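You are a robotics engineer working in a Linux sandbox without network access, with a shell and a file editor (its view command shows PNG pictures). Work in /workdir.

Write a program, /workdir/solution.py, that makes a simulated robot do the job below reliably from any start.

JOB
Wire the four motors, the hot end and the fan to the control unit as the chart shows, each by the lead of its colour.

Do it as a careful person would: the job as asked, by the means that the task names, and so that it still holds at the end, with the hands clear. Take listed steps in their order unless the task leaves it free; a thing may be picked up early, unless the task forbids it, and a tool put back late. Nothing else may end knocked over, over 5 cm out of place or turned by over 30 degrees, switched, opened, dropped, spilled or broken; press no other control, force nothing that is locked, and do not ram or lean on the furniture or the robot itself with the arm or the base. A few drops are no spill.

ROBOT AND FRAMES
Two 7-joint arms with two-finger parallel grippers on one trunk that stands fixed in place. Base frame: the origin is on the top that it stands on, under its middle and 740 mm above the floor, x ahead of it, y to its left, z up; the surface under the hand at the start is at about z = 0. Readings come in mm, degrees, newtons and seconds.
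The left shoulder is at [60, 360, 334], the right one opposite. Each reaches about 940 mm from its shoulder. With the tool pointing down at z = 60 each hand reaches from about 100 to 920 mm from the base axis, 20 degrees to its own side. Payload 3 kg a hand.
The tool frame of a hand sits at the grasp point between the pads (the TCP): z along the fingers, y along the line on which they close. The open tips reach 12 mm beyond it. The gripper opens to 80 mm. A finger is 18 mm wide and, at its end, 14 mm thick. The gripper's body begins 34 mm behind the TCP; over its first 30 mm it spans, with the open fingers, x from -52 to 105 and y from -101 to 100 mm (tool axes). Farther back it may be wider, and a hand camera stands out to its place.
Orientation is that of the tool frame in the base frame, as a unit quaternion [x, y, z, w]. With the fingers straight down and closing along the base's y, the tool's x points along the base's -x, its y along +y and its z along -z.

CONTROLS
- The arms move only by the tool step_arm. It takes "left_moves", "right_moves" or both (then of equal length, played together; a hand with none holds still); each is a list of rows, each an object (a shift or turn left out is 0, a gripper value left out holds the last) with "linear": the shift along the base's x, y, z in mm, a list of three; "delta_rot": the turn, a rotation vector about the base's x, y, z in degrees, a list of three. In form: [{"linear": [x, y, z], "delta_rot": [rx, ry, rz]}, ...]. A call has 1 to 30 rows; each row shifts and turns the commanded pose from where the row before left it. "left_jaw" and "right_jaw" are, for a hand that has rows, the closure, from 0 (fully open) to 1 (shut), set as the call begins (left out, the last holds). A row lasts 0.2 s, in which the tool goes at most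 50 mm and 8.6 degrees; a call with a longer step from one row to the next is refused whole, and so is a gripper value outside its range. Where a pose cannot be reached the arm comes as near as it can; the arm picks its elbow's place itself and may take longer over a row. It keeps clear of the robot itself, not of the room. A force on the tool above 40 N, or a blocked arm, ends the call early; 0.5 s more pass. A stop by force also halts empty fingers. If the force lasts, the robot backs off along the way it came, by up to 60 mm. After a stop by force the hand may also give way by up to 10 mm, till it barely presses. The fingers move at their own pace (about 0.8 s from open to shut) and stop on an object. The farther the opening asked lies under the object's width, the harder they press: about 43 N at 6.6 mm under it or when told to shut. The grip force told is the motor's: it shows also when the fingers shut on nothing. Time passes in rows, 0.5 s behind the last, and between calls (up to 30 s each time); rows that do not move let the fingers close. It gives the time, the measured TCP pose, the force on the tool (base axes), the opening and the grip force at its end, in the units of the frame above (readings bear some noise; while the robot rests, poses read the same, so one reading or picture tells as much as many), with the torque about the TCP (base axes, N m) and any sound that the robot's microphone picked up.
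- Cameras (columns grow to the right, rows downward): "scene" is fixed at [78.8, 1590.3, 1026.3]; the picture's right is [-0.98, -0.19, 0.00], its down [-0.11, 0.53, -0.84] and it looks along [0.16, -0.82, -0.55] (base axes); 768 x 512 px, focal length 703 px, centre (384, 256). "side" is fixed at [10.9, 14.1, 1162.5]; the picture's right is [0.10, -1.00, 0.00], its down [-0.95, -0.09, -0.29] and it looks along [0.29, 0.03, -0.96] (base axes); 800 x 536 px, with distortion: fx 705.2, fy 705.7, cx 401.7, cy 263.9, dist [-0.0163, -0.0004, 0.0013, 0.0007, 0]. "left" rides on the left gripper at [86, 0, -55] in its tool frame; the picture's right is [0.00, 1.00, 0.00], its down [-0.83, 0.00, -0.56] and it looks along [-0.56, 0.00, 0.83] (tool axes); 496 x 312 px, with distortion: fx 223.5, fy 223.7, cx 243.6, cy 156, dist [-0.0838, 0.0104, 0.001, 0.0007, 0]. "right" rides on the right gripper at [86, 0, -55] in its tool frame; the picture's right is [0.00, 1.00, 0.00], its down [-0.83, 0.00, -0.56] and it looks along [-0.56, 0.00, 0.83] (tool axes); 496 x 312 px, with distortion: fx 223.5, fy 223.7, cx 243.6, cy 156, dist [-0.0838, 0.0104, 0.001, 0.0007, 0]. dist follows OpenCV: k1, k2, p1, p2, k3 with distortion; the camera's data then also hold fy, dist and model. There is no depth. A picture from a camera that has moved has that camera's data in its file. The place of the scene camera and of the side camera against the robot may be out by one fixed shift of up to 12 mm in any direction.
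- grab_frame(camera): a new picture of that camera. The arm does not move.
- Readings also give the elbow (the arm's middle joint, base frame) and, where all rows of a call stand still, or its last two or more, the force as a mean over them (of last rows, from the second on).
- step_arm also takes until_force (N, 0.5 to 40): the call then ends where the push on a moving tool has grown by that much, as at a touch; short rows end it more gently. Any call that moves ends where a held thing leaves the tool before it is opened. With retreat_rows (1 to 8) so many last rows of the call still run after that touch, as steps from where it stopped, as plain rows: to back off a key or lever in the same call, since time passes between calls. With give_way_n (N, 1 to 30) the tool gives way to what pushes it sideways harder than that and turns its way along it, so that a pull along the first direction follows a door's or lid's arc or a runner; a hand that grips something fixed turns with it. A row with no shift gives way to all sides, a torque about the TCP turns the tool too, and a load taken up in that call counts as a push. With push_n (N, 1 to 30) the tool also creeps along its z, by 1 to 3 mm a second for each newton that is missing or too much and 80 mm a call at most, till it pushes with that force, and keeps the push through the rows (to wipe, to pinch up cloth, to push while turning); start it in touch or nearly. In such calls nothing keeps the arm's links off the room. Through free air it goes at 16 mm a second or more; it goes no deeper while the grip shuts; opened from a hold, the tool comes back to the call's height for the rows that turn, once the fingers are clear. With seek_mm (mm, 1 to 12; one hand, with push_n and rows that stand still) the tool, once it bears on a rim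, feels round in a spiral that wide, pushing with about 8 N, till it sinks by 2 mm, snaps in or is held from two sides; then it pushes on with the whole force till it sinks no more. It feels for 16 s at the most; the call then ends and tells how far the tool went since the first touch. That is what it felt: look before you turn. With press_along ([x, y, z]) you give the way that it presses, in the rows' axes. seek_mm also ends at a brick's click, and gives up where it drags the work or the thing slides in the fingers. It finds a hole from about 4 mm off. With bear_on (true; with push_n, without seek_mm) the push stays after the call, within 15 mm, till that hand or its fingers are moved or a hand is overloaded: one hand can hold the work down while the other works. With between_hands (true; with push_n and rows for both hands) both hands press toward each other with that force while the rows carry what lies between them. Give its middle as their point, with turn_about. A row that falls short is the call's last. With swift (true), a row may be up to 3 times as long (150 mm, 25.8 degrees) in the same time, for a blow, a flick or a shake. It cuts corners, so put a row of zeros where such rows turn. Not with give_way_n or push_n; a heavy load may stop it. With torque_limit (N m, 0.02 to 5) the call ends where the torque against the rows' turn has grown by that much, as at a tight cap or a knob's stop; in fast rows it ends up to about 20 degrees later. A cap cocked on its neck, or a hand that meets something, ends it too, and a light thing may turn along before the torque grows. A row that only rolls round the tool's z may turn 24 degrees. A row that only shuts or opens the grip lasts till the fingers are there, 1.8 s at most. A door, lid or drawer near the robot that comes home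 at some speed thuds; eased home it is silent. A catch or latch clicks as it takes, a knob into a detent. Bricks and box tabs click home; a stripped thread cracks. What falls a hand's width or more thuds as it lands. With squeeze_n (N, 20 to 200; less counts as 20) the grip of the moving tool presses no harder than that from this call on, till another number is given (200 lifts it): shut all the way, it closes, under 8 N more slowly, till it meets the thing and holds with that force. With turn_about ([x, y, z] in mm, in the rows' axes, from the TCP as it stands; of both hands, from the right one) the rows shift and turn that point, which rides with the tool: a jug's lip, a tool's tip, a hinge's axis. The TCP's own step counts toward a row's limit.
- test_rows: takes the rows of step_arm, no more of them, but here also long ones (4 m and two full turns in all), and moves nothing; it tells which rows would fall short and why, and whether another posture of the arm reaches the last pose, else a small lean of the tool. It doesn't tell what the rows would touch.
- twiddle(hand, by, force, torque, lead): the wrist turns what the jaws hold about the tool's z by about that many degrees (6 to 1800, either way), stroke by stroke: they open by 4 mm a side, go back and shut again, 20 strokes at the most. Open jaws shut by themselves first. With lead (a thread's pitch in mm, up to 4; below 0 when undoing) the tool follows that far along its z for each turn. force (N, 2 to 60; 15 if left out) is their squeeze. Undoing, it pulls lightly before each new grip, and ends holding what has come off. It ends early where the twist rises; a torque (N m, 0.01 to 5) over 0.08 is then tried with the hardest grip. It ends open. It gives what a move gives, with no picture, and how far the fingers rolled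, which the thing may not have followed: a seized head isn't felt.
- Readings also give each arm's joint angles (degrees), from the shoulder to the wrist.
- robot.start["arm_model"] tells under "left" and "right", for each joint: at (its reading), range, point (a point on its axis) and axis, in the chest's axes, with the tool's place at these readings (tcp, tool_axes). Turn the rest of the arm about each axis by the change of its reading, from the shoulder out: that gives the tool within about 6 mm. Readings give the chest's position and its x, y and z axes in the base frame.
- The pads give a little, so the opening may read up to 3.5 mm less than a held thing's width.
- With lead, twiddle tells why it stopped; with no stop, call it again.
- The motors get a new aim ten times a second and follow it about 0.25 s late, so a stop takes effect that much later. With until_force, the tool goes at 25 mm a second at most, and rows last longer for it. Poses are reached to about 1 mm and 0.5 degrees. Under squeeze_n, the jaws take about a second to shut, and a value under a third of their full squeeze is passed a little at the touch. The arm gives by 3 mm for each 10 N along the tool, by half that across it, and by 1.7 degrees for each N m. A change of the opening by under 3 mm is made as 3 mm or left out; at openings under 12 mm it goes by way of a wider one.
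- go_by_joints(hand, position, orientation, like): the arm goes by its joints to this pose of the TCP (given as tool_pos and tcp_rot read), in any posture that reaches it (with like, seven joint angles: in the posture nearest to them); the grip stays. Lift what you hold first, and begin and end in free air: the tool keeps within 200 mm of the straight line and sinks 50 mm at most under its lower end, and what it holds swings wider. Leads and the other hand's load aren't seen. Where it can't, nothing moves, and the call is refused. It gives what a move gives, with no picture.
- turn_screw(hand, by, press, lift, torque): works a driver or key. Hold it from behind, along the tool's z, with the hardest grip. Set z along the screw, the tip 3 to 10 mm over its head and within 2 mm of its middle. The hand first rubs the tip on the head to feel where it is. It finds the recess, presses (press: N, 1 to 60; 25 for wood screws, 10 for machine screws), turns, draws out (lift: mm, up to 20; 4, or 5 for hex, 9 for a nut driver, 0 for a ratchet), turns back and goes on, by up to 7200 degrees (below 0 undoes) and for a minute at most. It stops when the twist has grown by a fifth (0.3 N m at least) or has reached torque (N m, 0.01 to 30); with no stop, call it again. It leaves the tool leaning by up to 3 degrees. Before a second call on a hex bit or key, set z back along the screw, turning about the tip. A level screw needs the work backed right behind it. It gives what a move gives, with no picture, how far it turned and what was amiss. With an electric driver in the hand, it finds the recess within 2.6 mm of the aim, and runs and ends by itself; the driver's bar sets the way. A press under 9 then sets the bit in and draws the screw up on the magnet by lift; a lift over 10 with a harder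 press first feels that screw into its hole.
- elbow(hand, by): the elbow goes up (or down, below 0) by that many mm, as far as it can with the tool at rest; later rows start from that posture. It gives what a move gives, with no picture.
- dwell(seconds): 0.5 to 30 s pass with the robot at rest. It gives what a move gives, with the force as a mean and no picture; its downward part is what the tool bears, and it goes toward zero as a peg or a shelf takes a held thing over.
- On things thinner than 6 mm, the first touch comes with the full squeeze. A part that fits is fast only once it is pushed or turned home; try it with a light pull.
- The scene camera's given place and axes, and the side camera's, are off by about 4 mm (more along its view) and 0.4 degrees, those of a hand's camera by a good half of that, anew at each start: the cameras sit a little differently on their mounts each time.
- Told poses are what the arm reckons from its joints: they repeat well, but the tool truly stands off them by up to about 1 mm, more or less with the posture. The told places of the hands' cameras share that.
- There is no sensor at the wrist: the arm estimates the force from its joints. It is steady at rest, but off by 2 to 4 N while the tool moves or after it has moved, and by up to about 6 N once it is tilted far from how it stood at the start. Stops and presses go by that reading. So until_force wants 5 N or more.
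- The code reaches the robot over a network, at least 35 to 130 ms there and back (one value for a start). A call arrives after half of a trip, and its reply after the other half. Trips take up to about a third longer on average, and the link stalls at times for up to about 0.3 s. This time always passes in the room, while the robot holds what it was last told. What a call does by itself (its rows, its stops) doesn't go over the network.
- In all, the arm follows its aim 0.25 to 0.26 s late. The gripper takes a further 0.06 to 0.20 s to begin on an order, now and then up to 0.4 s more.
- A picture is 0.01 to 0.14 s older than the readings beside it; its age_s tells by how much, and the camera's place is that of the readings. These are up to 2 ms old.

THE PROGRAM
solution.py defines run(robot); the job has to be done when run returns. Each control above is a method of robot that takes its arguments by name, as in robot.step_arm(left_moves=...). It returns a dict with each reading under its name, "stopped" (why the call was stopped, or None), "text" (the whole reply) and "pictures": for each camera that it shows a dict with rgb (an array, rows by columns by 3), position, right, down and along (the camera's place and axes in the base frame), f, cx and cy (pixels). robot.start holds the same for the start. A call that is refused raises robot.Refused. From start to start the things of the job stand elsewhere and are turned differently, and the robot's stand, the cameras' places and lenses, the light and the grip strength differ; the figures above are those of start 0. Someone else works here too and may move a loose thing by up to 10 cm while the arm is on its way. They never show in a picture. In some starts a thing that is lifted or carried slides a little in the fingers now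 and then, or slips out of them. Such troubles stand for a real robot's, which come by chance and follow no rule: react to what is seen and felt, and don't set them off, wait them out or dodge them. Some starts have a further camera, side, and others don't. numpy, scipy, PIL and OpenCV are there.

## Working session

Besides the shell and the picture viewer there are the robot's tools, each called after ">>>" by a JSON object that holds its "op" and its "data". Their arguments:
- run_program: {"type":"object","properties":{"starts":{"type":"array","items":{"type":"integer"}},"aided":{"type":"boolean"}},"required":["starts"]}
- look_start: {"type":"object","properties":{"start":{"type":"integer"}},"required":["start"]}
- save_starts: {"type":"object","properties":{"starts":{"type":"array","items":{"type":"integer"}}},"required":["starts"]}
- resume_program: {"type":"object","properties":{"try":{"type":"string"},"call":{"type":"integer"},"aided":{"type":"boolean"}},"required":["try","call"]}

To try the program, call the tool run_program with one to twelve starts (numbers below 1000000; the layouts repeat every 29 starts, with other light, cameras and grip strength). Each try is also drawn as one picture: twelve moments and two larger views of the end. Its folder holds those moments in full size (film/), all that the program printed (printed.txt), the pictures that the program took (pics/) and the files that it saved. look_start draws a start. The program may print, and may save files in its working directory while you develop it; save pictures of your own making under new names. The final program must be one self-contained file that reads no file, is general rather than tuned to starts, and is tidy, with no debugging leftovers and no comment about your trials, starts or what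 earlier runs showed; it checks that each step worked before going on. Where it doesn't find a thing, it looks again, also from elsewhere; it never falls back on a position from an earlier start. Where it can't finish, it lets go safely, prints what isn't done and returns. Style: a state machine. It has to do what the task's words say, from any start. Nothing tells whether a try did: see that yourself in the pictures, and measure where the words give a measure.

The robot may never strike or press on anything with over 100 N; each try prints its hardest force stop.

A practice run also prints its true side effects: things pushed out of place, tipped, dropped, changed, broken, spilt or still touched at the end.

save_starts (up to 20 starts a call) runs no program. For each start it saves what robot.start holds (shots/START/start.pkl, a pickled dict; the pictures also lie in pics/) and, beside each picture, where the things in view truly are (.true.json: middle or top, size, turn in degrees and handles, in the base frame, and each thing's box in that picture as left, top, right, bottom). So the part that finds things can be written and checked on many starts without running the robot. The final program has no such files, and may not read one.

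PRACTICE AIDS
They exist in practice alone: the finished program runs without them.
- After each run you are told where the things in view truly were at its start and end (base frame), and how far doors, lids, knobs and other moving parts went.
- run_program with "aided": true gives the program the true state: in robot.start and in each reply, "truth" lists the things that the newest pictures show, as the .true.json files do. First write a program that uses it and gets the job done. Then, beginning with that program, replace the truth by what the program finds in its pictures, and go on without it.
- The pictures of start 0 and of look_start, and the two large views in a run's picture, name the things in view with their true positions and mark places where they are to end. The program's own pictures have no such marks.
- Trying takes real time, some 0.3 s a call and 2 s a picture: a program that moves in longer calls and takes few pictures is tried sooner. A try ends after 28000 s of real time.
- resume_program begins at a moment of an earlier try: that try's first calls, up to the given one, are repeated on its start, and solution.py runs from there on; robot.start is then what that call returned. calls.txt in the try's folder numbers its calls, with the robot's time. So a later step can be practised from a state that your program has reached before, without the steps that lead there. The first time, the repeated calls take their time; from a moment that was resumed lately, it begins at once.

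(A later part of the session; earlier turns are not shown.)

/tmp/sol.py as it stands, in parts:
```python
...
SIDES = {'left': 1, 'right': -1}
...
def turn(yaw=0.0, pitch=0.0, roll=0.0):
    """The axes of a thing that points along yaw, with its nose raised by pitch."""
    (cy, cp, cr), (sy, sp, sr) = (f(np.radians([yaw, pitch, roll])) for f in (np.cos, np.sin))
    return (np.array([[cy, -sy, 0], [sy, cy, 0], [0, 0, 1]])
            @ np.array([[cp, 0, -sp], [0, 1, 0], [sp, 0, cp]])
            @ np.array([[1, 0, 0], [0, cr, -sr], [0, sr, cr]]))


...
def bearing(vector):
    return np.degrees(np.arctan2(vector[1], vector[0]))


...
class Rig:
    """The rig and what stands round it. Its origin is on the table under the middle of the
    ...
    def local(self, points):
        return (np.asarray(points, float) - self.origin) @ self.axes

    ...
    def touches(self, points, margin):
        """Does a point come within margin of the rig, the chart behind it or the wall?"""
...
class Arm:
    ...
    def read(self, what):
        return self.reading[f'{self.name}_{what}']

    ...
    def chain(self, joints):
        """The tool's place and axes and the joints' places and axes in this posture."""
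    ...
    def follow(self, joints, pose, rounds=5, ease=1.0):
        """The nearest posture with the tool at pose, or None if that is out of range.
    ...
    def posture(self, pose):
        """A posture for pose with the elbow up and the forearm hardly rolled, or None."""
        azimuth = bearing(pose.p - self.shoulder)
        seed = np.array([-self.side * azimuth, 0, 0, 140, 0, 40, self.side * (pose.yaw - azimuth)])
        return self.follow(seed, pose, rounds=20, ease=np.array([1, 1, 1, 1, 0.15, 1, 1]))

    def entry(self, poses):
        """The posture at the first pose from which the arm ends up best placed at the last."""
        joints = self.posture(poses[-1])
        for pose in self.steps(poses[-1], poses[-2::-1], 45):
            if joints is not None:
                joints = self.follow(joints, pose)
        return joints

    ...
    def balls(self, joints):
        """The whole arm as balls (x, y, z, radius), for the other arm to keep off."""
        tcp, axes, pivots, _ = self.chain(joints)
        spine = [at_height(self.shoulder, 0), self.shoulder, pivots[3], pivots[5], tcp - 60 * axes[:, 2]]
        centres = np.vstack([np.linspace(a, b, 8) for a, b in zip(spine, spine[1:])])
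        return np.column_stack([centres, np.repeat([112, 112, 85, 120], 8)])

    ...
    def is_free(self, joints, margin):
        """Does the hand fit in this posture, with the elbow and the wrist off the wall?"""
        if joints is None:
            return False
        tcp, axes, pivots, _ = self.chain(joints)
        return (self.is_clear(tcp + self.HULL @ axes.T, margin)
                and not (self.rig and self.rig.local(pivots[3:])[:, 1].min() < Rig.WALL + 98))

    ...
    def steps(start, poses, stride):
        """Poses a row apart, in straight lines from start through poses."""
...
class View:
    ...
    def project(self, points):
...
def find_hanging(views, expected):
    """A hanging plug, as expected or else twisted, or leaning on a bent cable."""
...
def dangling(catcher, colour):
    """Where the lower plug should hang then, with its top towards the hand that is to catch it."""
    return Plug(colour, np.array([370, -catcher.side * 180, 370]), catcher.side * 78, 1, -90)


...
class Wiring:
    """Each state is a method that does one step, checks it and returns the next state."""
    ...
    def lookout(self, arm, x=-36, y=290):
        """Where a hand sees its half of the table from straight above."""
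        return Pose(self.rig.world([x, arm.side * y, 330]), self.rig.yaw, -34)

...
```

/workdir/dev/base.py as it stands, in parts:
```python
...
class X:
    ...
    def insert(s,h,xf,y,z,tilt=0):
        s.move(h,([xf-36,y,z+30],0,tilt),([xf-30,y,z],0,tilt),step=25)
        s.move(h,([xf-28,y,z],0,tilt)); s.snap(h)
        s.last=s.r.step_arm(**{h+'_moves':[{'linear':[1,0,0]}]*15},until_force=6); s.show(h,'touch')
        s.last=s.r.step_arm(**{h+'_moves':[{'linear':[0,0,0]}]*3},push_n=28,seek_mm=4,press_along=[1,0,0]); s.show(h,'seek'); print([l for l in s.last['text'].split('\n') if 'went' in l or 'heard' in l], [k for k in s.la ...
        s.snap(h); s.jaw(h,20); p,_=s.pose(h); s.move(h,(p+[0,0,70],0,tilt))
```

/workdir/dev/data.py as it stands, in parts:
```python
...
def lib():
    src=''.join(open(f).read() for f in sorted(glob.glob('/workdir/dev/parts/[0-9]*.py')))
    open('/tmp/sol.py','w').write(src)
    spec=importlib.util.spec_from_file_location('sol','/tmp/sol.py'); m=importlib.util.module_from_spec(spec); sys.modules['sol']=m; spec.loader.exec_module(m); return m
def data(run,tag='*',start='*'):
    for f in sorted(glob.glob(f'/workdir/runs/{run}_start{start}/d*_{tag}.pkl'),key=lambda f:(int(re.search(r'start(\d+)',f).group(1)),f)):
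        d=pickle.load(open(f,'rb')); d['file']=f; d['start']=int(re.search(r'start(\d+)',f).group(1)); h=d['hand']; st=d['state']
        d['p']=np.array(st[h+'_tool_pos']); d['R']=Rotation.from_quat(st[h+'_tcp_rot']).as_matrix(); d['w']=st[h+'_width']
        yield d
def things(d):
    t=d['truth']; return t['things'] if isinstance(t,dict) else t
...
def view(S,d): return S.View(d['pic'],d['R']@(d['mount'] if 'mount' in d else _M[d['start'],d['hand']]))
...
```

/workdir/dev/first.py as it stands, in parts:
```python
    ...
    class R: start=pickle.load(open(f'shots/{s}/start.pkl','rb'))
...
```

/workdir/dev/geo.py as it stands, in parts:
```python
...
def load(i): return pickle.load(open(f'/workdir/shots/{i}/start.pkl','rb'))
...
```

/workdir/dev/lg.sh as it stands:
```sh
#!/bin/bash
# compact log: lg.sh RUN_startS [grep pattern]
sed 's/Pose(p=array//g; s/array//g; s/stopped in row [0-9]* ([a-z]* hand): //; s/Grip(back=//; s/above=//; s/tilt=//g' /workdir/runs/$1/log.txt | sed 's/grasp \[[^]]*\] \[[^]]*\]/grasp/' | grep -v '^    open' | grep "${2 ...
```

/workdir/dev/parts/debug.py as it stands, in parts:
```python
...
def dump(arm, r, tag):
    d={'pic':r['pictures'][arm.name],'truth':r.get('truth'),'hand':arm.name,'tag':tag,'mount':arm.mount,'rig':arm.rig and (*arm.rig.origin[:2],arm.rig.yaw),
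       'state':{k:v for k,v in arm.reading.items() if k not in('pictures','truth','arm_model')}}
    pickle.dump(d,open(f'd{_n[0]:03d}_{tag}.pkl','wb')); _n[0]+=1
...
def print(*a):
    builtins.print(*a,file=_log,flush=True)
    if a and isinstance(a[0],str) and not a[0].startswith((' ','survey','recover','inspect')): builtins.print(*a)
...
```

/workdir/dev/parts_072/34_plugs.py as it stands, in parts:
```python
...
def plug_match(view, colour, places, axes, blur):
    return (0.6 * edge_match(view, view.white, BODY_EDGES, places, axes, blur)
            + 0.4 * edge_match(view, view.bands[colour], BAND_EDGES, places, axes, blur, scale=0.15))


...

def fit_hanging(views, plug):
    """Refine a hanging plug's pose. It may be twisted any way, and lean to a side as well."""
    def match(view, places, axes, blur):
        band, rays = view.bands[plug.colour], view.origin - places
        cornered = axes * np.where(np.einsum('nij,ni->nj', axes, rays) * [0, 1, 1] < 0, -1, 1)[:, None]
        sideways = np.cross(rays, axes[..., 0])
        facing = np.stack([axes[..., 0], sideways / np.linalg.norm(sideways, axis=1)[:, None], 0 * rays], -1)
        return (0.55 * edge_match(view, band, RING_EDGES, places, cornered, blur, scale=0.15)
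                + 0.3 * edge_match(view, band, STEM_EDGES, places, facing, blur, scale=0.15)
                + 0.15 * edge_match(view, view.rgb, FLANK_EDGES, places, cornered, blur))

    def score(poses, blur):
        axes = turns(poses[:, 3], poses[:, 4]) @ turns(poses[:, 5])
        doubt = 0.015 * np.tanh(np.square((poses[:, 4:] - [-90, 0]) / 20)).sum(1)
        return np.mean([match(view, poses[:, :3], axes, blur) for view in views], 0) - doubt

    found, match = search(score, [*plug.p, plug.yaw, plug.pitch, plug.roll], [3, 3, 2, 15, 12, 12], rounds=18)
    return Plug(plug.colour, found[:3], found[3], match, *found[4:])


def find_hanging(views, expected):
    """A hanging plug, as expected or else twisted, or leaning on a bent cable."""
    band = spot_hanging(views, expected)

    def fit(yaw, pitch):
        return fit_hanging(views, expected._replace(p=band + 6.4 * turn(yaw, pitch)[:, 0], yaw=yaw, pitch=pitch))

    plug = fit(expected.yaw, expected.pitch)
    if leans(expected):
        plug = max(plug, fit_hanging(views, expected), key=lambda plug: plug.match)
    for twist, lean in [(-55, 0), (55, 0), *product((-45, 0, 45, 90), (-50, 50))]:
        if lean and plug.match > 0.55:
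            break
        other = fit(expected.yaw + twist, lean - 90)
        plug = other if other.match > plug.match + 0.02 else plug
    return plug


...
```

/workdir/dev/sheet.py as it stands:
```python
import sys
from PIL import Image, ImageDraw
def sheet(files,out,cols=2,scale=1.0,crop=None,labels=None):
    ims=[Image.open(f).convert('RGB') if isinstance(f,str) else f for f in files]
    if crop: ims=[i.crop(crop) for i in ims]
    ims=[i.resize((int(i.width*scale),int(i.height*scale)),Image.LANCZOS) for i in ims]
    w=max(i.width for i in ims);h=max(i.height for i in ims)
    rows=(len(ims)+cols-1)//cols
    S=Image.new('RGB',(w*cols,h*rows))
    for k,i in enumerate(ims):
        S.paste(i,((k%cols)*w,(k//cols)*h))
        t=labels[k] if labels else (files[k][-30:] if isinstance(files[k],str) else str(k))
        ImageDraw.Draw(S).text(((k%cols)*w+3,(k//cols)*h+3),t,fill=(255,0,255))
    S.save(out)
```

>>> {"op": "resume_program", "data": {"try": "079_start873", "call": 152, "aided": true}}

```text
start 873: the program ran to its end; ended at 271 s after 1 calls; force stops 0; side effects: rig green lead b is still touched; picture: runs/080_start873/film.png
truly, at the start (base frame, mm): red lead middle [292.0, 228.0, 5.0]; red plug middle [334.0, 51.0, 6.0], turned -165.0 degrees; red plug middle [240.0, 401.0, 6.0], turned 22.0 degrees; green lead middle [284.0, 177.0, 3.0]; green plug middle [276.0, -4.0, 6.0], turned -180.0 degrees; green plug middle [292.0, 359.0, 6.0], turned 5.0 degrees; blue lead middle [367.0, 225.0, 3.0]; blue plug middle [373.0, 42.0, 6.0], turned -178.0 degrees; blue plug middle [362.0, 408.0, 6.0], turned 2.0 degrees; yellow lead middle [195.0, -157.0, 3.0]; yellow plug middle [231.0, -337.0, 6.0], turned -169.0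 degrees; yellow plug middle [159.0, 22.0, 6.0], turned 11.0 degrees; orange lead middle [317.0, -328.0, 3.0]; orange plug middle [315.0, -511.0, 6.0], turned 180.0 degrees; orange plug middle [318.0, -145.0, 6.0], turned 0.0 degrees; purple lead middle [419.0, -182.0, 3.0]
truly, at the end (base frame, mm): red lead middle [321.0, 210.0, 12.0]; red plug middle [426.0, 124.0, 12.0], turned 39.0 degrees; red plug middle [199.0, 137.0, 11.0], turned -28.0 degrees; green lead middle [377.0, 116.0, 52.0]; green plug middle [454.0, 250.0, 36.0], turned 90.0 degrees; green plug middle [419.0, -16.0, 92.0], turned -90.0 degrees; blue lead middle [374.0, 64.0, 16.0]; blue plug middle [454.0, -44.0, 36.0], turned -90.0 degrees; blue plug middle [454.0, 170.0, 36.0], turned -90.0 degrees; yellow lead middle [195.0, -157.0, 3.0]; yellow plug middle [231.0, -337.0, 6.0], turned -169.0 degrees; yellow plug middle [159.0, 22.0, 6.0], turned 11.0 degrees; orange lead middle [316.0, -329.0, 3.0]; orange plug middle [315.0, -511.0, 6.0], turned 179.0 degrees; orange plug middle [309.0, -147.0, 6.0], turned 4.0 degrees; purple lead middle [333.0, -177.0, 3.0]
START time_s: 268.8
left_tool_pos: [449.0, 249.7, 47.8]
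left_tcp_rot: [0.002, 1.0, 0.005, -0.009]
left_ft_force: [-0.5, 0.0, 0.5]
left_mean force: [-0.88, 0.06, 0.59]
left_wrist_torque: [-0.02, 0.07, -0.01]
left_width: 20.0
left_gripper_force: 0.0
left_joint angles: [15.0, 15.4, 0.6, 153.1, -2.0, 12.6, 17.3]
left_elbow: [218.1, 317.0, 617.1]
right_tool_pos: [415.9, -16.2, 102.9]
right_tcp_rot: [-0.002, 1.0, 0.0, -0.001]
right_ft_force: [0.9, 0.4, -0.2]
right_mean force: [0.98, 0.43, -0.18]
right_wrist_torque: [-0.27, 0.02, -0.2]
right_width: 15.1
right_gripper_force: 28.1
right_joint angles: [21.4, 16.4, 21.1, 138.1, -12.6, 27.1, 52.8]
right_elbow: [201.0, -272.9, 615.0]
left joints allow a turn about the tool's z of: [270.0, -150.0]
chest position: [0.1, 0.1, 333.8]
chest axes: [[1.0, 0.0, 0.0], [0.0, 1.0, 0.0], [0.0, 0.0, 1.0]]
head pan, tilt: [-7.6, 59.7]
SB the left arm did not arrive: out of reach
AFTER time_s: 270.7
left_tool_pos: [456.9, 247.8, 159.6]
left_tcp_rot: [0.002, 1.0, -0.004, -0.001]
left_ft_force: [0.0, -0.7, 0.5]
left_wrist_torque: [0.06, 0.31, -0.02]
left_width: 20.0
left_gripper_force: 0.1
left_joint angles: [12.5, -4.4, 3.3, 153.8, 1.6, 30.6, 14.2]
left_elbow: [116.0, 342.9, 655.1]
right_tool_pos: [416.0, -16.2, 102.9]
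right_tcp_rot: [-0.002, 1.0, 0.0, -0.001]
right_ft_force: [1.0, 0.6, -0.2]
right_wrist_torque: [-0.29, 0.08, -0.22]
right_width: 15.1
right_gripper_force: 28.1
right_joint angles: [21.4, 16.4, 21.1, 138.1, -12.6, 27.1, 52.8]
right_elbow: [201.0, -272.9, 615.0]
left joints allow a turn about the tool's z of: [220.0, -100.0]
chest position: [0.1, 0.1, 333.8]
chest axes: [[1.0, 0.0, 0.0], [0.0, 1.0, 0.0], [0.0, 0.0, 1.0]]
head pan, tilt: [-7.6, 59.7]
```

```bash
cd /workdir; cat dev/first.py; cat > /tmp/q.py <<'E'
import sys; sys.path.insert(0,'dev')
from data import *
S=lib()
st=pickle.load(open('shots/1/start.pkl','rb'))
D=list(data('079','*',871)); d=D[-1]
class Rb: start=st
job=S.Wiring(Rb); L,R=job.arms.values()
for a in (L,R): a.rig=job.rig=S.Rig(*d['rig']); a.reading=d['state']
print(d['tag'],L.pose,L.joints,R.joints)
R.neighbour=L.balls(L.joints)
P=S.Pose
way=[P(np.array([250.,y,z]),90) for y,z in ((-50,480),(-50,330),(230,50),(230,18))]
j=R.entry(way)
for p in R.steps(way[0],way[1:]+[P(np.array([250.,230,160]),90)],45): j=R.follow(j,p)
print(j)
goal=job.lookout(R); g=R.posture(goal); print(g)
def clear(j):
    tcp,ax,piv,_=R.chain(j); hull=tcp+R.HULL@ax.T
    nb=(np.linalg.norm(hull[:,None]-R.neighbour[:,:3],axis=2)-R.neighbour[:,3])
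    post=np.hypot(np.maximum(hull[:,0],0),1.45*hull[:,1]).min()-86
    return tcp.round(),'nb',nb.min().round(),nb.min(0).argmin(),'post',post.round(),'rig',R.rig.touches(hull,8),'wall',R.rig.local(piv[3:])[:,1].min().round(), R.is_free(j,8)
for q in np.linspace(j,g,11): print(clear(q))
E
python /tmp/q.py
```

```text
# first survey of every layout, with arms ready for planning
import sys,re,glob; sys.path.insert(0,'dev')
from t_survey import *
def files():
    have={}
    for f in sorted(glob.glob('runs/*_start*/d008_survey.pkl')):
        if not glob.glob(f[:-15]+'d000_first.pkl'): continue
        s=int(re.search(r'start(\d+)',f).group(1)); d=pickle.load(open(f,'rb'))
        if 'mount' in d and d.get('rig'): have[s%29]=f
    return dict(sorted(have.items()))
def setup(f,seated=()):
    s=int(re.search(r'start(\d+)',f).group(1))%29; n=int(f[-14:-11])
    A=[pickle.load(open(g,'rb')) for g in (f,f[:-14]+f'{n+1:03d}_survey.pkl')]
    vs=[S.View(a['pic'],Rotation.from_quat(a['state'][a['hand']+'_tcp_rot']).as_matrix()@a['mount']) for a in A]
    class R: start=pickle.load(open(f'shots/{s}/start.pkl','rb'))
    job=S.Wiring(R); job.rig=rig=S.Rig(*A[1]['rig'])
    for c in seated: job.records[c].seated|=set(S.ENDS)
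    for a in job.arms.values():
        a.rig=rig; p=job.lookout(a); st=dict(A[1]['state']); 
        st.update({k:v for k,v in A[0]['state'].items() if k.startswith('left')}); a.reading=st
    for a in job.arms.values(): a.partner.neighbour=a.balls(a.posture(job.aside(a)))
    return job,S.Survey(vs,rig,job.seated)
if __name__=='__main__':
    ims=[];L=[]
    for s,f in files().items():
        job,sv=setup(f); im,px=picture(sv,2.6)
        ims.append(Image.fromarray(im).crop((20,20,450,175))); L.append(f'{s} y0={job.rig.origin[1]:.0f}')
    sheet(ims,'view/a.png',cols=4,labels=L)
low Pose(p=array([465.8, 300.8, 380.2]), yaw=np.float64(0.11459140623780328), tilt=np.float64(-0.11459140623801514)) [  8.  -26.    0.3 137.9   0.1  68.2   8.4] [ -8.7  17.7 -24.3 153.2  -9.3   5.6  66.8]
[ 71.93  24.58   0.23 111.63  -0.14  43.79 -17.76]
[-14.09  -7.33   3.59 125.3   -5.47  95.51  -9.51]
(array([250., 230., 160.]), 'nb', np.float64(6.0), np.int64(27), 'post', np.float64(204.0), 'rig', False, 'wall', np.float64(-4.0), False)
(array([325., 178., 177.]), 'nb', np.float64(-47.0), np.int64(29), 'post', np.float64(223.0), 'rig', False, 'wall', np.float64(-29.0), False)
(array([389., 117., 194.]), 'nb', np.float64(-14.0), np.int64(28), 'post', np.float64(253.0), 'rig', False, 'wall', np.float64(-55.0), False)
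(array([440.,  47., 211.]), 'nb', np.float64(15.0), np.int64(29), 'post', np.float64(276.0), 'rig', False, 'wall', np.float64(-83.0), True)
(array([478., -28., 228.]), 'nb', np.float64(90.0), np.int64(30), 'post', np.float64(304.0), 'rig', False, 'wall', np.float64(-110.0), True)
(array([ 502., -105.,  245.]), 'nb', np.float64(176.0), np.int64(31), 'post', np.float64(341.0), 'rig', False, 'wall', np.float64(-136.0), True)
(array([ 512., -183.,  262.]), 'nb', np.float64(265.0), np.int64(31), 'post', np.float64(386.0), 'rig', False, 'wall', np.float64(-159.0), True)
(array([ 508., -259.,  279.]), 'nb', np.float64(334.0), np.int64(31), 'post', np.float64(435.0), 'rig', False, 'wall', np.float64(-178.0), True)
(array([ 492., -330.,  296.]), 'nb', np.float64(403.0), np.int64(31), 'post', np.float64(485.0), 'rig', False, 'wall', np.float64(-192.0), True)
(array([ 465., -394.,  314.]), 'nb', np.float64(470.0), np.int64(31), 'post', np.float64(533.0), 'rig', False, 'wall', np.float64(-227.0), True)
(array([ 429., -449.,  331.]), 'nb', np.float64(529.0), np.int64(31), 'post', np.float64(577.0), 'rig', False, 'wall', np.float64(-290.0), True)
```

```bash
cd /workdir; dev/lg.sh 079_start876 "." 170 | grep -n -B28 -A22 '^Setback' | cut -d- -f2- | head -70
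```

```text
  held right [  2.1  -0.1 -11.1] [-0.3 -0.3 -0.1] [-0.3  0.2] 0.73 15.2
    push [-0.6 -0.1 -0.4] [ 451.9 -190.7   47.7] 0.2 -0.7 F [-19.2, 0.2, 3.5] w 15.2  snap
  held left [  1.9  -0.1 -12.7] [-0.6 -0.7 -0.9] [-0.  -6.9] 0.73 15.0
    push [-1.3 -0.4 -1.3] [448.3  23.5  48.1] -0.2 6.3 F [-21.3, 2.8, 4.0] w 15.0  snap
survey t 130.3 real 180 d 21 seated 2
  options [(109, 'orange', 'r', 'pick'), (521, 'green', 'l', 'pick'), (529, 'orange', 'r', 'pick_'), (566, 'blue', 'l', 'pinch'), (591, 'blue', 'l', 'pinch_'), (801, 'pur
  plan right orange pick 109 (([ 333., -164.]), -120) 9, 11.5, 9, opening=26, slant=0) 700 -90
  plug [ 333.8 -162.9    8.1] [-109.    7.   -6.] 0.59
    grasp [ 337.  -154.8   19.8] 251.2 15.6 F [2.2, 0.4, 2.0] w 15.0  
    hang [-38. -32.  30.  86.  18. 122.  88.] [ 370.9 -249.6  700.3] -90.3 0.0 F [1.8, -1.4, -1.0] w 15.0  
  sight [-1.6  2.4 -6.6] [ 0. 11. -1.] 0.72
  near [-0.  -0.1  0.1] [11.  7. -2.] 0.69
    caught [ 369.5 -168.2  368.7] 89.4 -82.9 F [0.3, -0.5, 1.0] w 15.2  
  held left [  2.9   0.7 -11.1] [-1.1  0.7 -1.6] [-0.5 -3.9] 0.73 15.2
  held right [  5.4   0.3 -13.6] [ 0.1  0.3 -0. ] [ 0.4 -4.2] 0.53 15.0
  carried [ 12.   1.   1. 161.   0.  18.  14.] [ 35.  17.  10. 136.  -6.  27.  50.]
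  held right [  5.    0.9 -14. ] [-0.4  0.6 -0.3] [-0.3 -1.4] 0.71 15.0
    push [-4.5  0.4 -2. ] [ 442.5 -271.1   44.3] 0.3 11.3 F [1.9, -1.1, -2.7] w 15.0 the force on the t 
    seek [-4.1  0.9 -2.2] [0.4, 0.5, -0.2] [ 442.9 -270.6   44.1] -0.6 11.6 F [1.3, -0.4, -1.5] w 15.0 it sank and bears a 
  held right [  4.8   0.  -14.2] [-0.2 -0.9 -0.2] [-0.2 -1.5] 0.73 15.0
    push [-4.1 -0.1 -1. ] [ 443.  -270.8   43.6] 0.3 11.0 F [-23.4, 0.7, 3.8] w 15.0  
    seek [-3.9 -0.1 -1.8] [0.3, 0.0, -0.9] [ 443.2 -270.8   42.8] 0.5 12.4 F [3.1, -1.5, -4.1] w 15.0 it sank and bears a 
  held right [  4.9   0.1 -13.7] [0.  0.1 0.5] [ 0.1 -0.3] 0.71 15.0
    push [-4.5  0.2  0.8] [ 442.7 -270.7   42.7] 0.1 11.7 F [3.2, -0.9, 0.0] w 15.0 the force on the t 
    seek [-3.6 -0.1  1.7] [0.9, -0.3, 1.0] [ 443.6 -271.    43.6] 0.8 9.6 F [3.2, -0.4, 0.3] w 14.8 it sank and bears a 
  held right [  4.8   0.2 -13.4] [-0.   0.   0.3] [0.1 1.1] 0.71 14.8
    push [-3.9  0.2  0.1] [ 443.5 -270.8   43. ] 0.0 11.6 F [0.1, -0.1, -1.7] w 14.8 the force on the t 
    seek [-3.9  0.6  0. ] [0.1, 0.3, 0.0] [ 443.5 -270.4   42.9] -0.9 11.7 F [-1.7, -0.9, 3.1] w 14.8 it sank and bears a 
51:Setback: the orange plug did not go into the device
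    hang [ 16. -26.   2.  88.   1. 118. 109.] [368.9 250.6 698.8] 90.2 0.0 F [-1.1, -1.9, -1.1] w 15.2  
  sight [25.6  3.2 -0.2] [22. -5. 12.] 0.62
  near [ 0.  -2.8  1.9] [ 3. -9. 14.] 0.6
   why 1 ('hit', ([-37.,  97., 371.]), -54, -89, ([-260., -304.,  611.]), ([ 33.,  17.,   1., 112.,  87.,  91.,  51.]))
    caught [400.9 171.1 377.3] -60.9 -88.8 F [-1.8, -0.1, -3.0] w 15.2  
  held right [  5.7  -0.5 -11.6] [-0.5 -0.5 -0.9] [ -1.8 -12.6] 0.63 15.2
  held left [  2.5   0.6 -11.8] [-0.4 -0.1 -0.6] [ 0.1 -3.9] 0.74 15.2
  carried [ 13.   1.   1. 161.   1.  18.  13.] [ 39.  17.   7. 136.  -5.  27.  49.]
  held right [  5.5  -0.3 -12. ] [-0.2  0.1 -0.4] [ -1.6 -12.7] 0.73 15.2
    push [-0.3 -0.  -0.5] [ 446.2 -270.3   47. ] -0.1 12.2 F [-13.3, -0.4, -0.8] w 15.1  snap
  held left [  2.4  -0.1 -11.9] [-0.2 -0.7 -0.2] [ 0.2 -3.9] 0.75 15.2
    push [-0.4 -0.5 -1. ] [449.5  -8.6  47.7] -0.2 3.6 F [-20.5, 2.1, 3.1] w 15.1  snap
survey t 335.5 real 501 d 41 seated 4
  options [(261, 'purple', 'r', 'pick'), (527, 'green', 'l', 'pick'), (567, 'blue', 'l', 'pick'), (591, 'blue', 'l', 'pick_'), (852, 'red', 'r', 'pick')]
  plan right purple pick 261 (([292.,  70.]), 110) 9, 10.3, 9, opening=26, slant=0) 700 -90
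  plug [293.4  67.9   4.8] [103.   0.  -0.] 0.55
    grasp [295.6  58.7  16.1] 103.2 9.4 F [2.0, -1.0, 1.8] w 15.1  
    hang [ -8. -27.  16.  87.   8. 119. 100.] [ 370.3 -249.2  699.1] -89.8 -0.0 F [1.6, -0.1, -0.7] w 15.1  
  sight [-4.4  2.  -2.8] [15. -1.  2.] 0.65
  near [0.6 1.7 0.1] [6. 2. 1.] 0.62
    caught [ 364.2 -166.8  371.4] 99.5 -88.7 F [0.5, 1.1, 0.3] w 15.2  
  held left [ 3.8  0.4 -9.9] [-0.2  0.4 -0.4] [-1.9 -2.8] 0.7 15.2
```

```bash
cd /workdir; dev/lg.sh 079_start881 "plan\|sight\|near\|caught\|turned\|held\|pinched\|why" 120 | tail -92 | head -86
```

```text
  plan left blue pick_ 446 (([383., 364.]), 90) 2, 10.3, 0, opening=26, slant=0) 700 90
  plan left green pick 78 (([279.,  -1.]), -100) 2, 11.5, 0, opening=26, slant=0) 700 90
  sight [  0.2  -6.3 -11.5] [-15.  -0.   1.] 0.64
  near [ 0.3 -0.7  0.5] [ 3. -2. -0.] 0.6
    caught [369.8 162.8 362. ] -90.2 -92.5 F [2.5, 0.5, 0.3] w 15.1  
  held right [ 3.8 -0.3 -9.7] [-0.2 -0.3 -0.2] [-0.4  0. ] 0.66 15.1
  held left [  2.2   0.7 -12.4] [-0.2  0.7 -0.5] [-0.3  0. ] 0.68 14.8
  held left [  1.7  -0.1 -13.2] [-0.6 -0.8 -0.8] [-0.2  0.2] 0.67 14.8
  held right [  3.3  -0.4 -10.1] [-0.5 -0.1 -0.4] [0.1 1.2] 0.72 15.1
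  plan right red pinch 246 (([147.,  80.]), -93) 0, 10.5, 0, opening=16, slant=0) 590 -90
    pinched [ 2.9 -0.2  0. ] [149.6  79.9  13.8] 266.9 -0.2 F [0.7, 0.4, -0.5] w 3.2  
  sight [ 12.5  -9.  -30. ] [-69.   3.   3.] 0.68
    turned 69 [ 421.5 -230.3  619.4] -20.7 -0.2 F [0.4, 0.5, -0.6] w 3.1  
  sight [ 0.  -0.4 -0.2] [ 4. 10. -0.] 0.68
  near [0.1 0.5 0.5] [-4.  6.  1.] 0.65
    caught [ 371.9 -186.7  375.5] 78.4 -83.9 F [-1.2, 1.1, -4.3] w 15.1  
  held left [ 3.9  0.5 -9.9] [-0.1  0.5 -0.4] [-0.3 -5.2] 0.72 15.1
  sight [ 5.8 10.7 -8.8] [-62.   2.  17.] 0.65
    turned 62 [425.1 230.3 708.3] -28.2 0.1 F [1.6, 0.2, 2.4] w 15.1  
  sight [ 1.7 -6.8  0.2] [60.  3. -6.] 0.71
    turned -60 [370.2 234.5 707.7] 91.8 0.0 F [1.2, -1.6, 1.7] w 15.1  
  sight [-4.1  0.4  0. ] [-4. -3.  6.] 0.67
  near [0.4 0.  0. ] [ 0. -1.  7.] 0.62
    caught [380.  170.5 373.7] -82.3 -90.8 F [3.5, -0.3, 0.5] w 15.0  
  held right [  2.6  -0.2 -11.8] [-1.4 -0.2 -2.3] [-0.4 -3.8] 0.68 15.0
  held left [  3.7   0.6 -10.4] [-0.2  0.2 -0.5] [ 0.  -5.2] 0.73 15.1
  held left [  3.3  -0.2 -11. ] [-0.4 -0.8 -0.6] [ 0.2 -5.2] 0.69 15.1
  held right [  2.2  -0.2 -12.8] [-0.4  0.  -1. ] [-0.3 -4.2] 0.75 14.8
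  plan right blue pick 405 (([253., 132.]), 90) 2, 10.3, 0, opening=26, slant=0) 700 -90
  sight [ 1.3 13.1 -4.3] [12. -9. -0.] 0.64
  near [ 0.2  0.4 -0.1] [ 2. -8. -1.] 0.61
    caught [ 370.9 -156.4  368.2] 91.9 -98.0 F [-2.4, 2.9, -4.1] w 15.2  
  held left [  3.8   0.2 -10. ] [-0.2  0.2 -0.5] [-1.9 -5.5] 0.67 15.2
  held right [  2.8   0.1 -10.2] [0.3 0.1 0. ] [ 1.9 -0.3] 0.58 15.1
  held left [  3.2  -0.1 -10.8] [-0.7 -0.3 -0.8] [-0.9 -4.5] 0.67 15.3
  held right [  2.5   0.4 -10.4] [-0.3  0.3 -0.2] [0.6 0.2] 0.74 15.1
  plan right orange pinch_ 553 (([ 397., -494.]), -90) 0, 10.5, 0, opening=26, slant=0) 700 -90
    pinched [1.  0.5 0. ] [ 397.5 -493.4   16.1] -89.8 -0.3 F [2.0, -0.9, -0.6] w 15.2  
  plan right purple pinch 381 (([ 347., -273.]), 87) 0, 10.5, 0, opening=16, slant=0) 635 90
    pinched [ 1.7 -0.1  0. ] [ 349.1 -272.9   13.3] 87.1 0.4 F [1.8, 0.4, -0.5] w 2.9  
  sight [ -1.3 -11.9 -32.4] [74. -0. -8.] 0.57
    turned -74 [ 369.7 -229.7  667.4] 16.8 0.1 F [1.6, 0.5, -0.3] w 2.9  
  sight [-1.5  0.6  0.3] [-5.  1. -1.] 0.62
  near [ 0.3  1.8 -0.3] [ 5.  8. -1.] 0.59
    caught [ 425.5 -200.3  375.6] 77.8 -82.6 F [-2.4, 1.0, -4.4] w 15.1  
  held left [  3.    0.3 -11.1] [-1.   0.3 -1.6] [-1.5 -9.9] 0.67 15.1
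  sight [-7.1  5.1 -4.6] [-9. -0. -6.] 0.59
  near [0.2 1.6 0.9] [ 2. -8. -7.] 0.53
    caught [362.5 176.2 372.5] -85.1 -88.4 F [2.0, 1.1, -1.0] w 15.2  
  held right [  6.5  -0.3 -10.6] [ 0.3 -0.3  0.1] [ 1.2 -9.8] 0.63 15.2
  held left [  2.9   0.5 -11.5] [-0.1  0.2 -0.4] [-1.3 -9.9] 0.69 15.1
  held right [  6.1   0.  -11.2] [-0.4  0.3 -0.6] [ 0.  -6.9] 0.64 15.1
  held left [  2.6  -0.2 -11.9] [-0.3 -0.7 -0.3] [-0.6 -9.9] 0.68 15.1
  plan right yellow sweep_ -225 None None 14.0 0
  plan right yellow pinch 284 (([325.,  -8.]), 80) 0, 10.5, 0, opening=16, slant=0) 665 -90
    pinched [ 2.3 -0.4  0. ] [326.7  -8.2  13.1] 80.5 0.2 F [2.1, 0.2, 0.8] w 2.6  
  sight [ -2.8 -15.8 -29.3] [-62.   1.   1.] 0.71
    turned 62 [ 418.2 -230.3  693.1] -27.7 -0.1 F [2.0, 0.1, -1.1] w 2.6  
  sight [-0.7  2.5 -1.2] [-1.  8.  0.] 0.7
  near [-0.3 -0.5  0. ] [ 8.  5. -0.] 0.67
    caught [ 368.9 -196.1  373.1] 84.5 -84.7 F [0.7, 2.5, -3.0] w 15.3  
  held left [  3.3   0.4 -10.5] [-0.7  0.4 -1. ] [-1.6 -4.1] 0.7 15.3
  sight [ 6.6  1.  -4. ] [-35.  -1.  14.] 0.68
    turned 35 [415.5 230.3 703.8] -54.3 0.3 F [-1.2, 0.3, 2.2] w 15.3  
  sight [ 0.7 -1.1  0.4] [33. -1. -9.] 0.7
    turned -33 [379.2 230.4 703.6] -87.7 0.1 F [3.8, 0.9, 1.1] w 15.1  
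  sight [ 0.8 -3.6 -4.2] [-38.  10.  -1.] 0.67
    turned 38 [416.1 230.2 707.3] -50.2 0.2 F [0.2, -0.3, 1.2] w 15.1  
  sight [0.3 6.3 1.6] [-27.   7.  -3.] 0.72
    turned 27 [433.7 230.4 705.5] -23.1 -0.0 F [2.4, -0.6, 3.1] w 15.1  
  sight [0.3 0.4 0.2] [54. -2. -5.] 0.72
    turned -54 [386.5 229.8 705.4] -77.3 0.2 F [1.2, 1.2, 1.3] w 15.1  
  sight [-3.3 -6.4 -1.7] [-48.  12.   3.] 0.68
    turned 48 [427.4 230.4 707.1] -29.5 0.1 F [0.0, 0.4, 1.7] w 15.1  
  sight [-3.9  9.2  0.5] [-19.   5.  -1.] 0.73
  near [ 0.3 -2.   0.4] [-5.  5. -3.] 0.61
    caught [364.7 254.1 376.3] -102.2 -85.4 F [1.6, -0.6, 0.5] w 10.1  
    turned 15 [437.5 230.2 706.2] -15.1 0.1 F [0.2, 0.0, 1.5] w 15.1  
  sight [ 1.  -0.4 -0.3] [63. -1. -6.] 0.71
    turned -63 [386.3 229.6 706. ] -78.0 0.2 F [1.6, 0.0, 1.9] w 15.1  
  sight [-3.1 -7.  -0.7] [ 25.   6. -11.] 0.69
  near [-0.   0.2 -0.3] [ -3.   9. -11.] 0.65
    caught [372.2 281.6 375.5] -56.5 -80.9 F [5.1, 0.7, 0.0] w 15.1  
  held right [  3.3  -0.4 -11. ] [-0.7 -0.4 -1.5] [ 0.1 -9.2] 0.67 15.1
  held left [  3.1   0.3 -10.6] [-0.2 -0.1 -0.1] [-1.3 -0.4] 0.71 15.2
  held right [  3.1  -0.1 -11.8] [-0.3  0.2 -0.8] [-1.  -9.2] 0.76 15.1
```

```bash
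cd /workdir; cat dev/t_hang.py; cat dev/pv.py; ls runs/079_start881 | grep -n 'sight\|near' | tail -24 | tr '\n' ' '
```

```text
import sys; sys.path.insert(0,'/workdir/dev')
from data import *
import os
S=lib()
def cases(runs):
    out=[]
    for run in runs:
        prev=[]
        for d in data(run):
            if d['tag']=='sight': prev.append(d)
            if d['tag']=='near' and len(prev)>=2:
                c=[t for t in things(d) or [] if t['name'].endswith('plug') and 200<t['centre'][2]<520 and np.linalg.norm(np.array(t['centre'])-d['p'])<90]
                if c: out.append((prev[-2:]+[d],c[0]))
    return out
class A: pass
if __name__=='__main__':
    runs=sys.argv[1].split(',')
    f='/tmp/hang_'+sys.argv[1]+'.pkl'
    if not os.path.exists(f): pickle.dump(cases(runs),open(f,'wb'))
    C=pickle.load(open(f,'rb'))
    from multiprocessing import Pool
    def one(c):
        ds,t=c; a=A(); a.side=S.SIDES[ds[0]['hand']]; col=t['name'].split()[0]
        u=S.dangling(a,col); u=u._replace(p=S.at_height(u.p,ds[0]['p'][2]-4)); vs=[view(S,d) for d in ds]
        p1=S.find_hanging(vs[:2],u); p=S.fit_hanging(vs,p1)
        ax=S.turn(p.yaw,p.pitch)@S.turn(p.roll); tilt=np.degrees(np.arccos(-ax[2,0])); dy=(S.bearing(ax[:,1])-t['yaw']+90)%180-90
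        e=(p.p-t['centre'])@S.turn(u.yaw); tw=(t['yaw']-u.yaw-90+90)%180-90
        return f"{ds[2]['file'][14:35]} {col[:3]} tilt {t['tilt']:3d} twist {tw:4.0f} | err {e.round(1)} lean {p.pitch+90:4.0f} {p.roll:4.0f} ={tilt:3.0f} dyaw {dy:4.0f} m {p1.match:.2f} {p.match:.2f}",np.r_[t['tilt'],tw,e,tilt-t['tilt'],dy,p.pitch+90,p.roll]
    R=Pool(2).map(one,C)
    if len(sys.argv)>2:
        for r in R: print(r[0])
    X=np.array([r[1] for r in R])
    for name,m in(('straight flat',(X[:,0]<12)&(abs(X[:,1])<30)),('straight twisted',(X[:,0]<12)&(abs(X[:,1])>=30)),('leaning',X[:,0]>=12)):
        if m.any(): print(name,m.sum(),'mean',X[m,2:].mean(0).round(1),'sd',X[m,2:].std(0).round(1),'bad',(abs(X[m,6])>20).sum())
# raw pictures of a run: pv.py RUN_startS "i,j,k" [scale] [crop]
import sys,glob,pickle; sys.path.insert(0,'dev')
from sheet import *
fs=[glob.glob(f'runs/{sys.argv[1]}/d{i:03d}_*.pkl')[0] for i in eval(sys.argv[2])]
sc=float(sys.argv[3]) if len(sys.argv)>3 else 1; crop=eval(sys.argv[4]) if len(sys.argv)>4 else None
ims=[Image.fromarray(pickle.load(open(f,'rb'))['pic']['rgb']) for f in fs]
w=(crop[2]-crop[0] if crop else 496)*sc
sheet(ims,'view/a.png',cols=max(1,min(len(ims),int(1560//w))),scale=sc,crop=crop,labels=[f.split('/')[-1][:-4] for f in fs])
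81:d079_sight.pkl 82:d080_sight.pkl 83:d081_sight.pkl 84:d082_near.pkl 86:d084_sight.pkl 87:d085_sight.pkl 88:d086_sight.pkl 89:d087_sight.pkl 90:d088_sight.pkl 91:d089_sight.pkl 92:d090_sight.pkl 93:d091_sight.pkl 94:d092_sight.pkl 95:d093_sight.pkl 96:d094_sight.pkl 97:d095_sight.pkl 98:d096_sight.pkl 99:d097_sight.pkl 100:d098_near.pkl 101:d099_sight.pkl 102:d100_sight.pkl 103:d101_sight.pkl 104:d102_sight.pkl 105:d103_near.pkl 
```

```bash
cd /workdir; nproc; cat > dev/t_sight.py <<'E'
# two-view estimate of hanging plugs against truth: t_sight.py RUNS [v]
import sys; sys.path.insert(0,'/workdir/dev')
from data import *
import os
S=lib()
def cases(runs):
    out=[]
    for run in runs:
        prev=[]
        for d in data(run):
            if d['tag']!='sight': prev=[]; continue
            prev.append(d)
            if len(prev)==2:
                c=[t for t in things(d) or [] if t['name'].endswith('plug') and 200<t['centre'][2]<520 and np.linalg.norm(np.array(t['centre'])-d['p'])<230]
                if c and abs(c[0]['centre'][2]-d['p'][2])<60: out.append((prev,c[0]))
                prev=[]
    return out
class A: pass
def load(arg):
    f='/tmp/sight_'+arg+'.pkl'
    if not os.path.exists(f): pickle.dump(cases(arg.split(',')),open(f,'wb'))
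    return pickle.load(open(f,'rb'))
def one(c):
    ds,t=c; a=A(); a.side=S.SIDES[ds[0]['hand']]; col=t['name'].split()[0]
    u=S.dangling(a,col); u=u._replace(p=np.array(t['centre'])+[5,5,5]); vs=[view(S,d) for d in ds]
    p=S.find_hanging(vs,u)
    ax=S.turn(p.yaw,p.pitch)@S.turn(p.roll); tilt=np.degrees(np.arccos(-ax[2,0])); dy=(S.bearing(ax[:,1])-t['yaw']+90)%180-90
    e=(p.p-t['centre'])@S.turn(u.yaw); tw=(t['yaw']-u.yaw-90+90)%180-90
    return f"{ds[1]['file'][14:37]} {col[:3]} tilt {t['tilt']:3d} twist {tw:4.0f} | err {e.round(1)} lean {p.pitch+90:4.0f} {p.roll:4.0f} ={tilt:3.0f} dyaw {dy:4.0f} m {p.match:.2f}",np.r_[t['tilt'],tw,e,tilt-t['tilt'],dy,p.pitch+90,p.roll]
if __name__=='__main__':
    from multiprocessing import Pool
    R=Pool(2).map(one,load(sys.argv[1]))
    if len(sys.argv)>2:
        for r in R:
            if abs(r[1][6])>15 or sys.argv[2] in r[0]: print(r[0])
    X=np.array([r[1] for r in R])
    for name,m in(('straight flat',(X[:,0]<12)&(abs(X[:,1])<30)),('straight twisted',(X[:,0]<12)&(abs(X[:,1])>=30)),('leaning',X[:,0]>=12)):
        if m.any(): print(name,m.sum(),'mean',X[m,2:].mean(0).round(1),'sd',X[m,2:].std(0).round(1),'bad',(abs(X[m,6])>20).sum())
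E
time python dev/t_sight.py 078,079 881/d09 2>&1 | tail -70
```

```text
2
078_start747/d079_sight yel tilt   2 twist   -5 | err [ 3.4  0.3 -0. ] lean    8   -4 =  9 dyaw   28 m 0.68
078_start748/d046_sight blu tilt  13 twist    5 | err [52.7  4.1 22.3] lean   -2   22 = 22 dyaw   66 m 0.40
078_start748/d088_sight yel tilt   9 twist   -5 | err [ 1.3 -0.7  0.9] lean   -4    8 =  9 dyaw  -15 m 0.68
078_start750/d076_sight gre tilt   8 twist   -6 | err [ 5.6 -0.8 -1.6] lean   10  -13 = 17 dyaw   72 m 0.60
079_start873/d035_sight gre tilt  20 twist  -63 | err [-2.2  1.1 -0.7] lean   10  -14 = 18 dyaw   62 m 0.64
079_start876/d079_sight red tilt   2 twist  -14 | err [ 0.3  0.  -0.7] lean    5   -1 =  5 dyaw   18 m 0.66
079_start878/d080_sight yel tilt   2 twist   -2 | err [ 1.4 -0.1 -1.8] lean    5    5 =  7 dyaw  -37 m 0.65
079_start881/d033_sight red tilt   8 twist    0 | err [ 4.  -1.  -0.6] lean    4    9 = 10 dyaw  -17 m 0.63
079_start881/d085_sight yel tilt   9 twist   -2 | err [ 0.   0.6 -1. ] lean   -1   14 = 14 dyaw  -34 m 0.68
079_start881/d089_sight yel tilt   8 twist   -1 | err [ 2.3 -1.  -1. ] lean    9  -12 = 15 dyaw   26 m 0.66
079_start881/d091_sight yel tilt   7 twist   36 | err [ 0.4 -0.8 -0.3] lean   -3   -6 =  7 dyaw    6 m 0.73
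079_start881/d093_sight yel tilt   7 twist   63 | err [-0.5 -0.6 -0. ] lean   -1   -6 =  6 dyaw   -7 m 0.72
079_start881/d095_sight yel tilt   8 twist    9 | err [ 1.4 -1.1  0.2] lean    0  -10 = 10 dyaw   17 m 0.69
079_start881/d097_sight yel tilt   7 twist   56 | err [-2.2 -1.5 -1.6] lean    5   -1 =  5 dyaw  -75 m 0.73
079_start882/d071_sight yel tilt   5 twist   -3 | err [ 0.6 -1.5 -1.1] lean    1  -10 = 10 dyaw   48 m 0.67
079_start882/d075_sight yel tilt  10 twist   24 | err [-46.3   2.4  -8.7] lean  -26  -28 = 37 dyaw  -84 m 0.38
079_start886/d069_sight gre tilt   2 twist   89 | err [11.3  2.3  1.7] lean    4   23 = 23 dyaw   21 m 0.49
straight flat 123 mean [-0.5 -0.3 -0.5  0.8 -0.6  1.  -0.7] sd [ 4.8  1.   1.4  3.7 13.5  4.8  4.5] bad 7
straight twisted 21 mean [ 1.6 -0.2 -0.4  4.1 -2.4  0.8  3.7] sd [ 2.8  1.   1.   6.7 17.3  2.2  9. ] bad 2
leaning 6 mean [ 9.   1.   3.2 -2.9 22.6 -3.3  2.7] sd [19.9  1.7  8.8  5.6 29.5  6.9 11.6] bad 2
real	1m19.752s
user	2m4.178s
sys	0m8.000s
```

```bash
cd /workdir; cat > dev/v_sight.py <<'E'
# crops of hanging plugs: v_sight.py RUNS "881/d085,881/d089"
import sys; sys.path.insert(0,'/workdir/dev')
from t_sight import *
import cv2
C=load(sys.argv[1]); ims=[]; L=[]
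for key in sys.argv[2].split(','):
    for ds,t in C:
        if key in ds[1]['file']:
            col=t['name'].split()[0]
            for d in ds:
                v=view(S,d); x,y=v.project(np.array(t['centre'])+[0,0,4]).round().astype(int)
                a=d['pic']['rgb'][max(y-32,0):y+32,max(x-22,0):x+22]; b=(np.clip(v.bands[col][max(y-32,0):y+32,max(x-22,0):x+22]*400,0,255)).astype(np.uint8)
                ims.append(Image.fromarray(cv2.resize(np.hstack([a,np.dstack([b]*3)]),None,fx=4,fy=4,interpolation=cv2.INTER_CUBIC))); L.append(key+f" tw {(t['yaw']-S.SIDES[d['hand']]*78)%180-90:.0f}")
sheet(ims,'view/a.png',cols=4,labels=L)
E
python dev/v_sight.py 078,079 881/d085,881/d089,881/d097,882/d071,878/d080,750/d076,873/d035,747/d079
```

```text
(no output)
```

View /workdir/view/a.png

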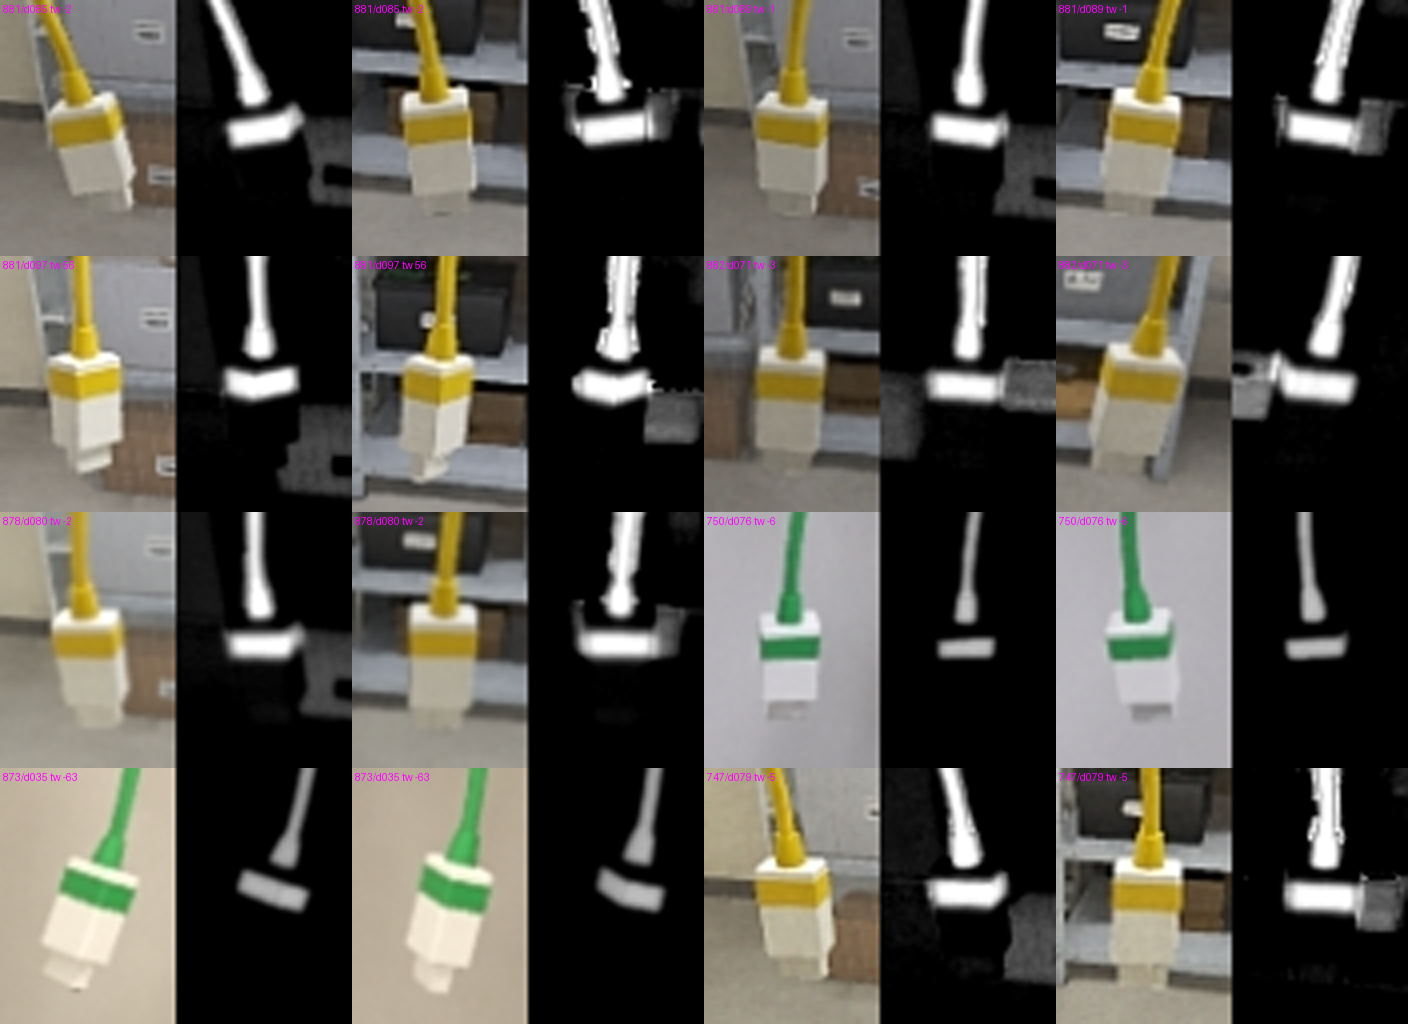

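```bash
cd /workdir; cat > /tmp/v.py <<'E'
import sys; sys.path.insert(0,'/workdir/dev')
import t_sight as T
from t_sight import *
import inspect
src=open('/workdir/dev/parts/34_plugs.py').read()
a=src.index('def fit_hanging'); b=src.index('def find_hanging'); base=src[a:b]
V={'tints':[("view.bands[plug.colour], view","view.tints[plug.colour], view")],
 'mix':[("view.bands[plug.colour], view","0.5*(view.tints[plug.colour]+view.bands[plug.colour]), view")],
 'scale.4':[("scale=0.15","scale=0.4")],
 'sq':[("view.bands[plug.colour], view","2*view.bands[plug.colour]**2, view"),("scale=0.15","scale=0.25")],
}
C=load('078,079')
from multiprocessing import Pool
for k,subs in V.items():
    s=base
    for o,n in subs:
        assert o in s; s=s.replace(o,n)
    exec(s,S.__dict__)
    with Pool(2) as p: R=p.map(T.one,C)
    X=np.array([r[1] for r in R]); M=np.array([float(r[0][-4:]) for r in R])
    print(k,'bad>20',(abs(X[:,6])>20).sum(),'>12',(abs(X[:,6])>12).sum(),'med',np.median(abs(X[:,6])).round(1),'pos',np.median(abs(X[:,2:5]),0).round(1),'match',np.percentile(M,[5,50]).round(2),[r[0][4:17]+r[0][23:27] for r in R if abs(r[1][6])>20],flush=True)
E
time python /tmp/v.py
```

```text
tints bad>20 11 >12 19 med 3.4 pos [1.3 0.8 0.8] match [0.56 0.68] ['start747/d079 yel', 'start747/d083 yel', 'start748/d046 blu', 'start748/d088 yel', 'start750/d076 gre', 'start873/d035 gre', 'start874/d074 red', 'start881/d089 yel', 'start881/d097 yel', 'start882/d071 yel', 'start882/d075 yel']
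mix bad>20 10 >12 21 med 3.5 pos [1.2 0.8 0.8] match [0.56 0.67] ['start747/d079 yel', 'start747/d083 yel', 'start748/d046 blu', 'start750/d076 gre', 'start873/d035 gre', 'start878/d080 yel', 'start881/d089 yel', 'start881/d097 yel', 'start882/d071 yel', 'start882/d075 yel']
scale.4 bad>20 5 >12 11 med 2.6 pos [1.2 0.7 0.8] match [0.39 0.48] ['start748/d046 blu', 'start881/d089 yel', 'start881/d097 yel', 'start882/d071 yel', 'start882/d075 yel']
sq bad>20 9 >12 14 med 3.2 pos [1.5 0.7 0.8] match [0.39 0.56] ['start747/d079 yel', 'start747/d087 yel', 'start748/d046 blu', 'start881/d085 yel', 'start881/d089 yel', 'start881/d097 yel', 'start882/d075 yel', 'start882/d079 yel', 'start886/d069 gre']
real	6m55.196s
user	12m41.443s
sys	0m32.123s
```

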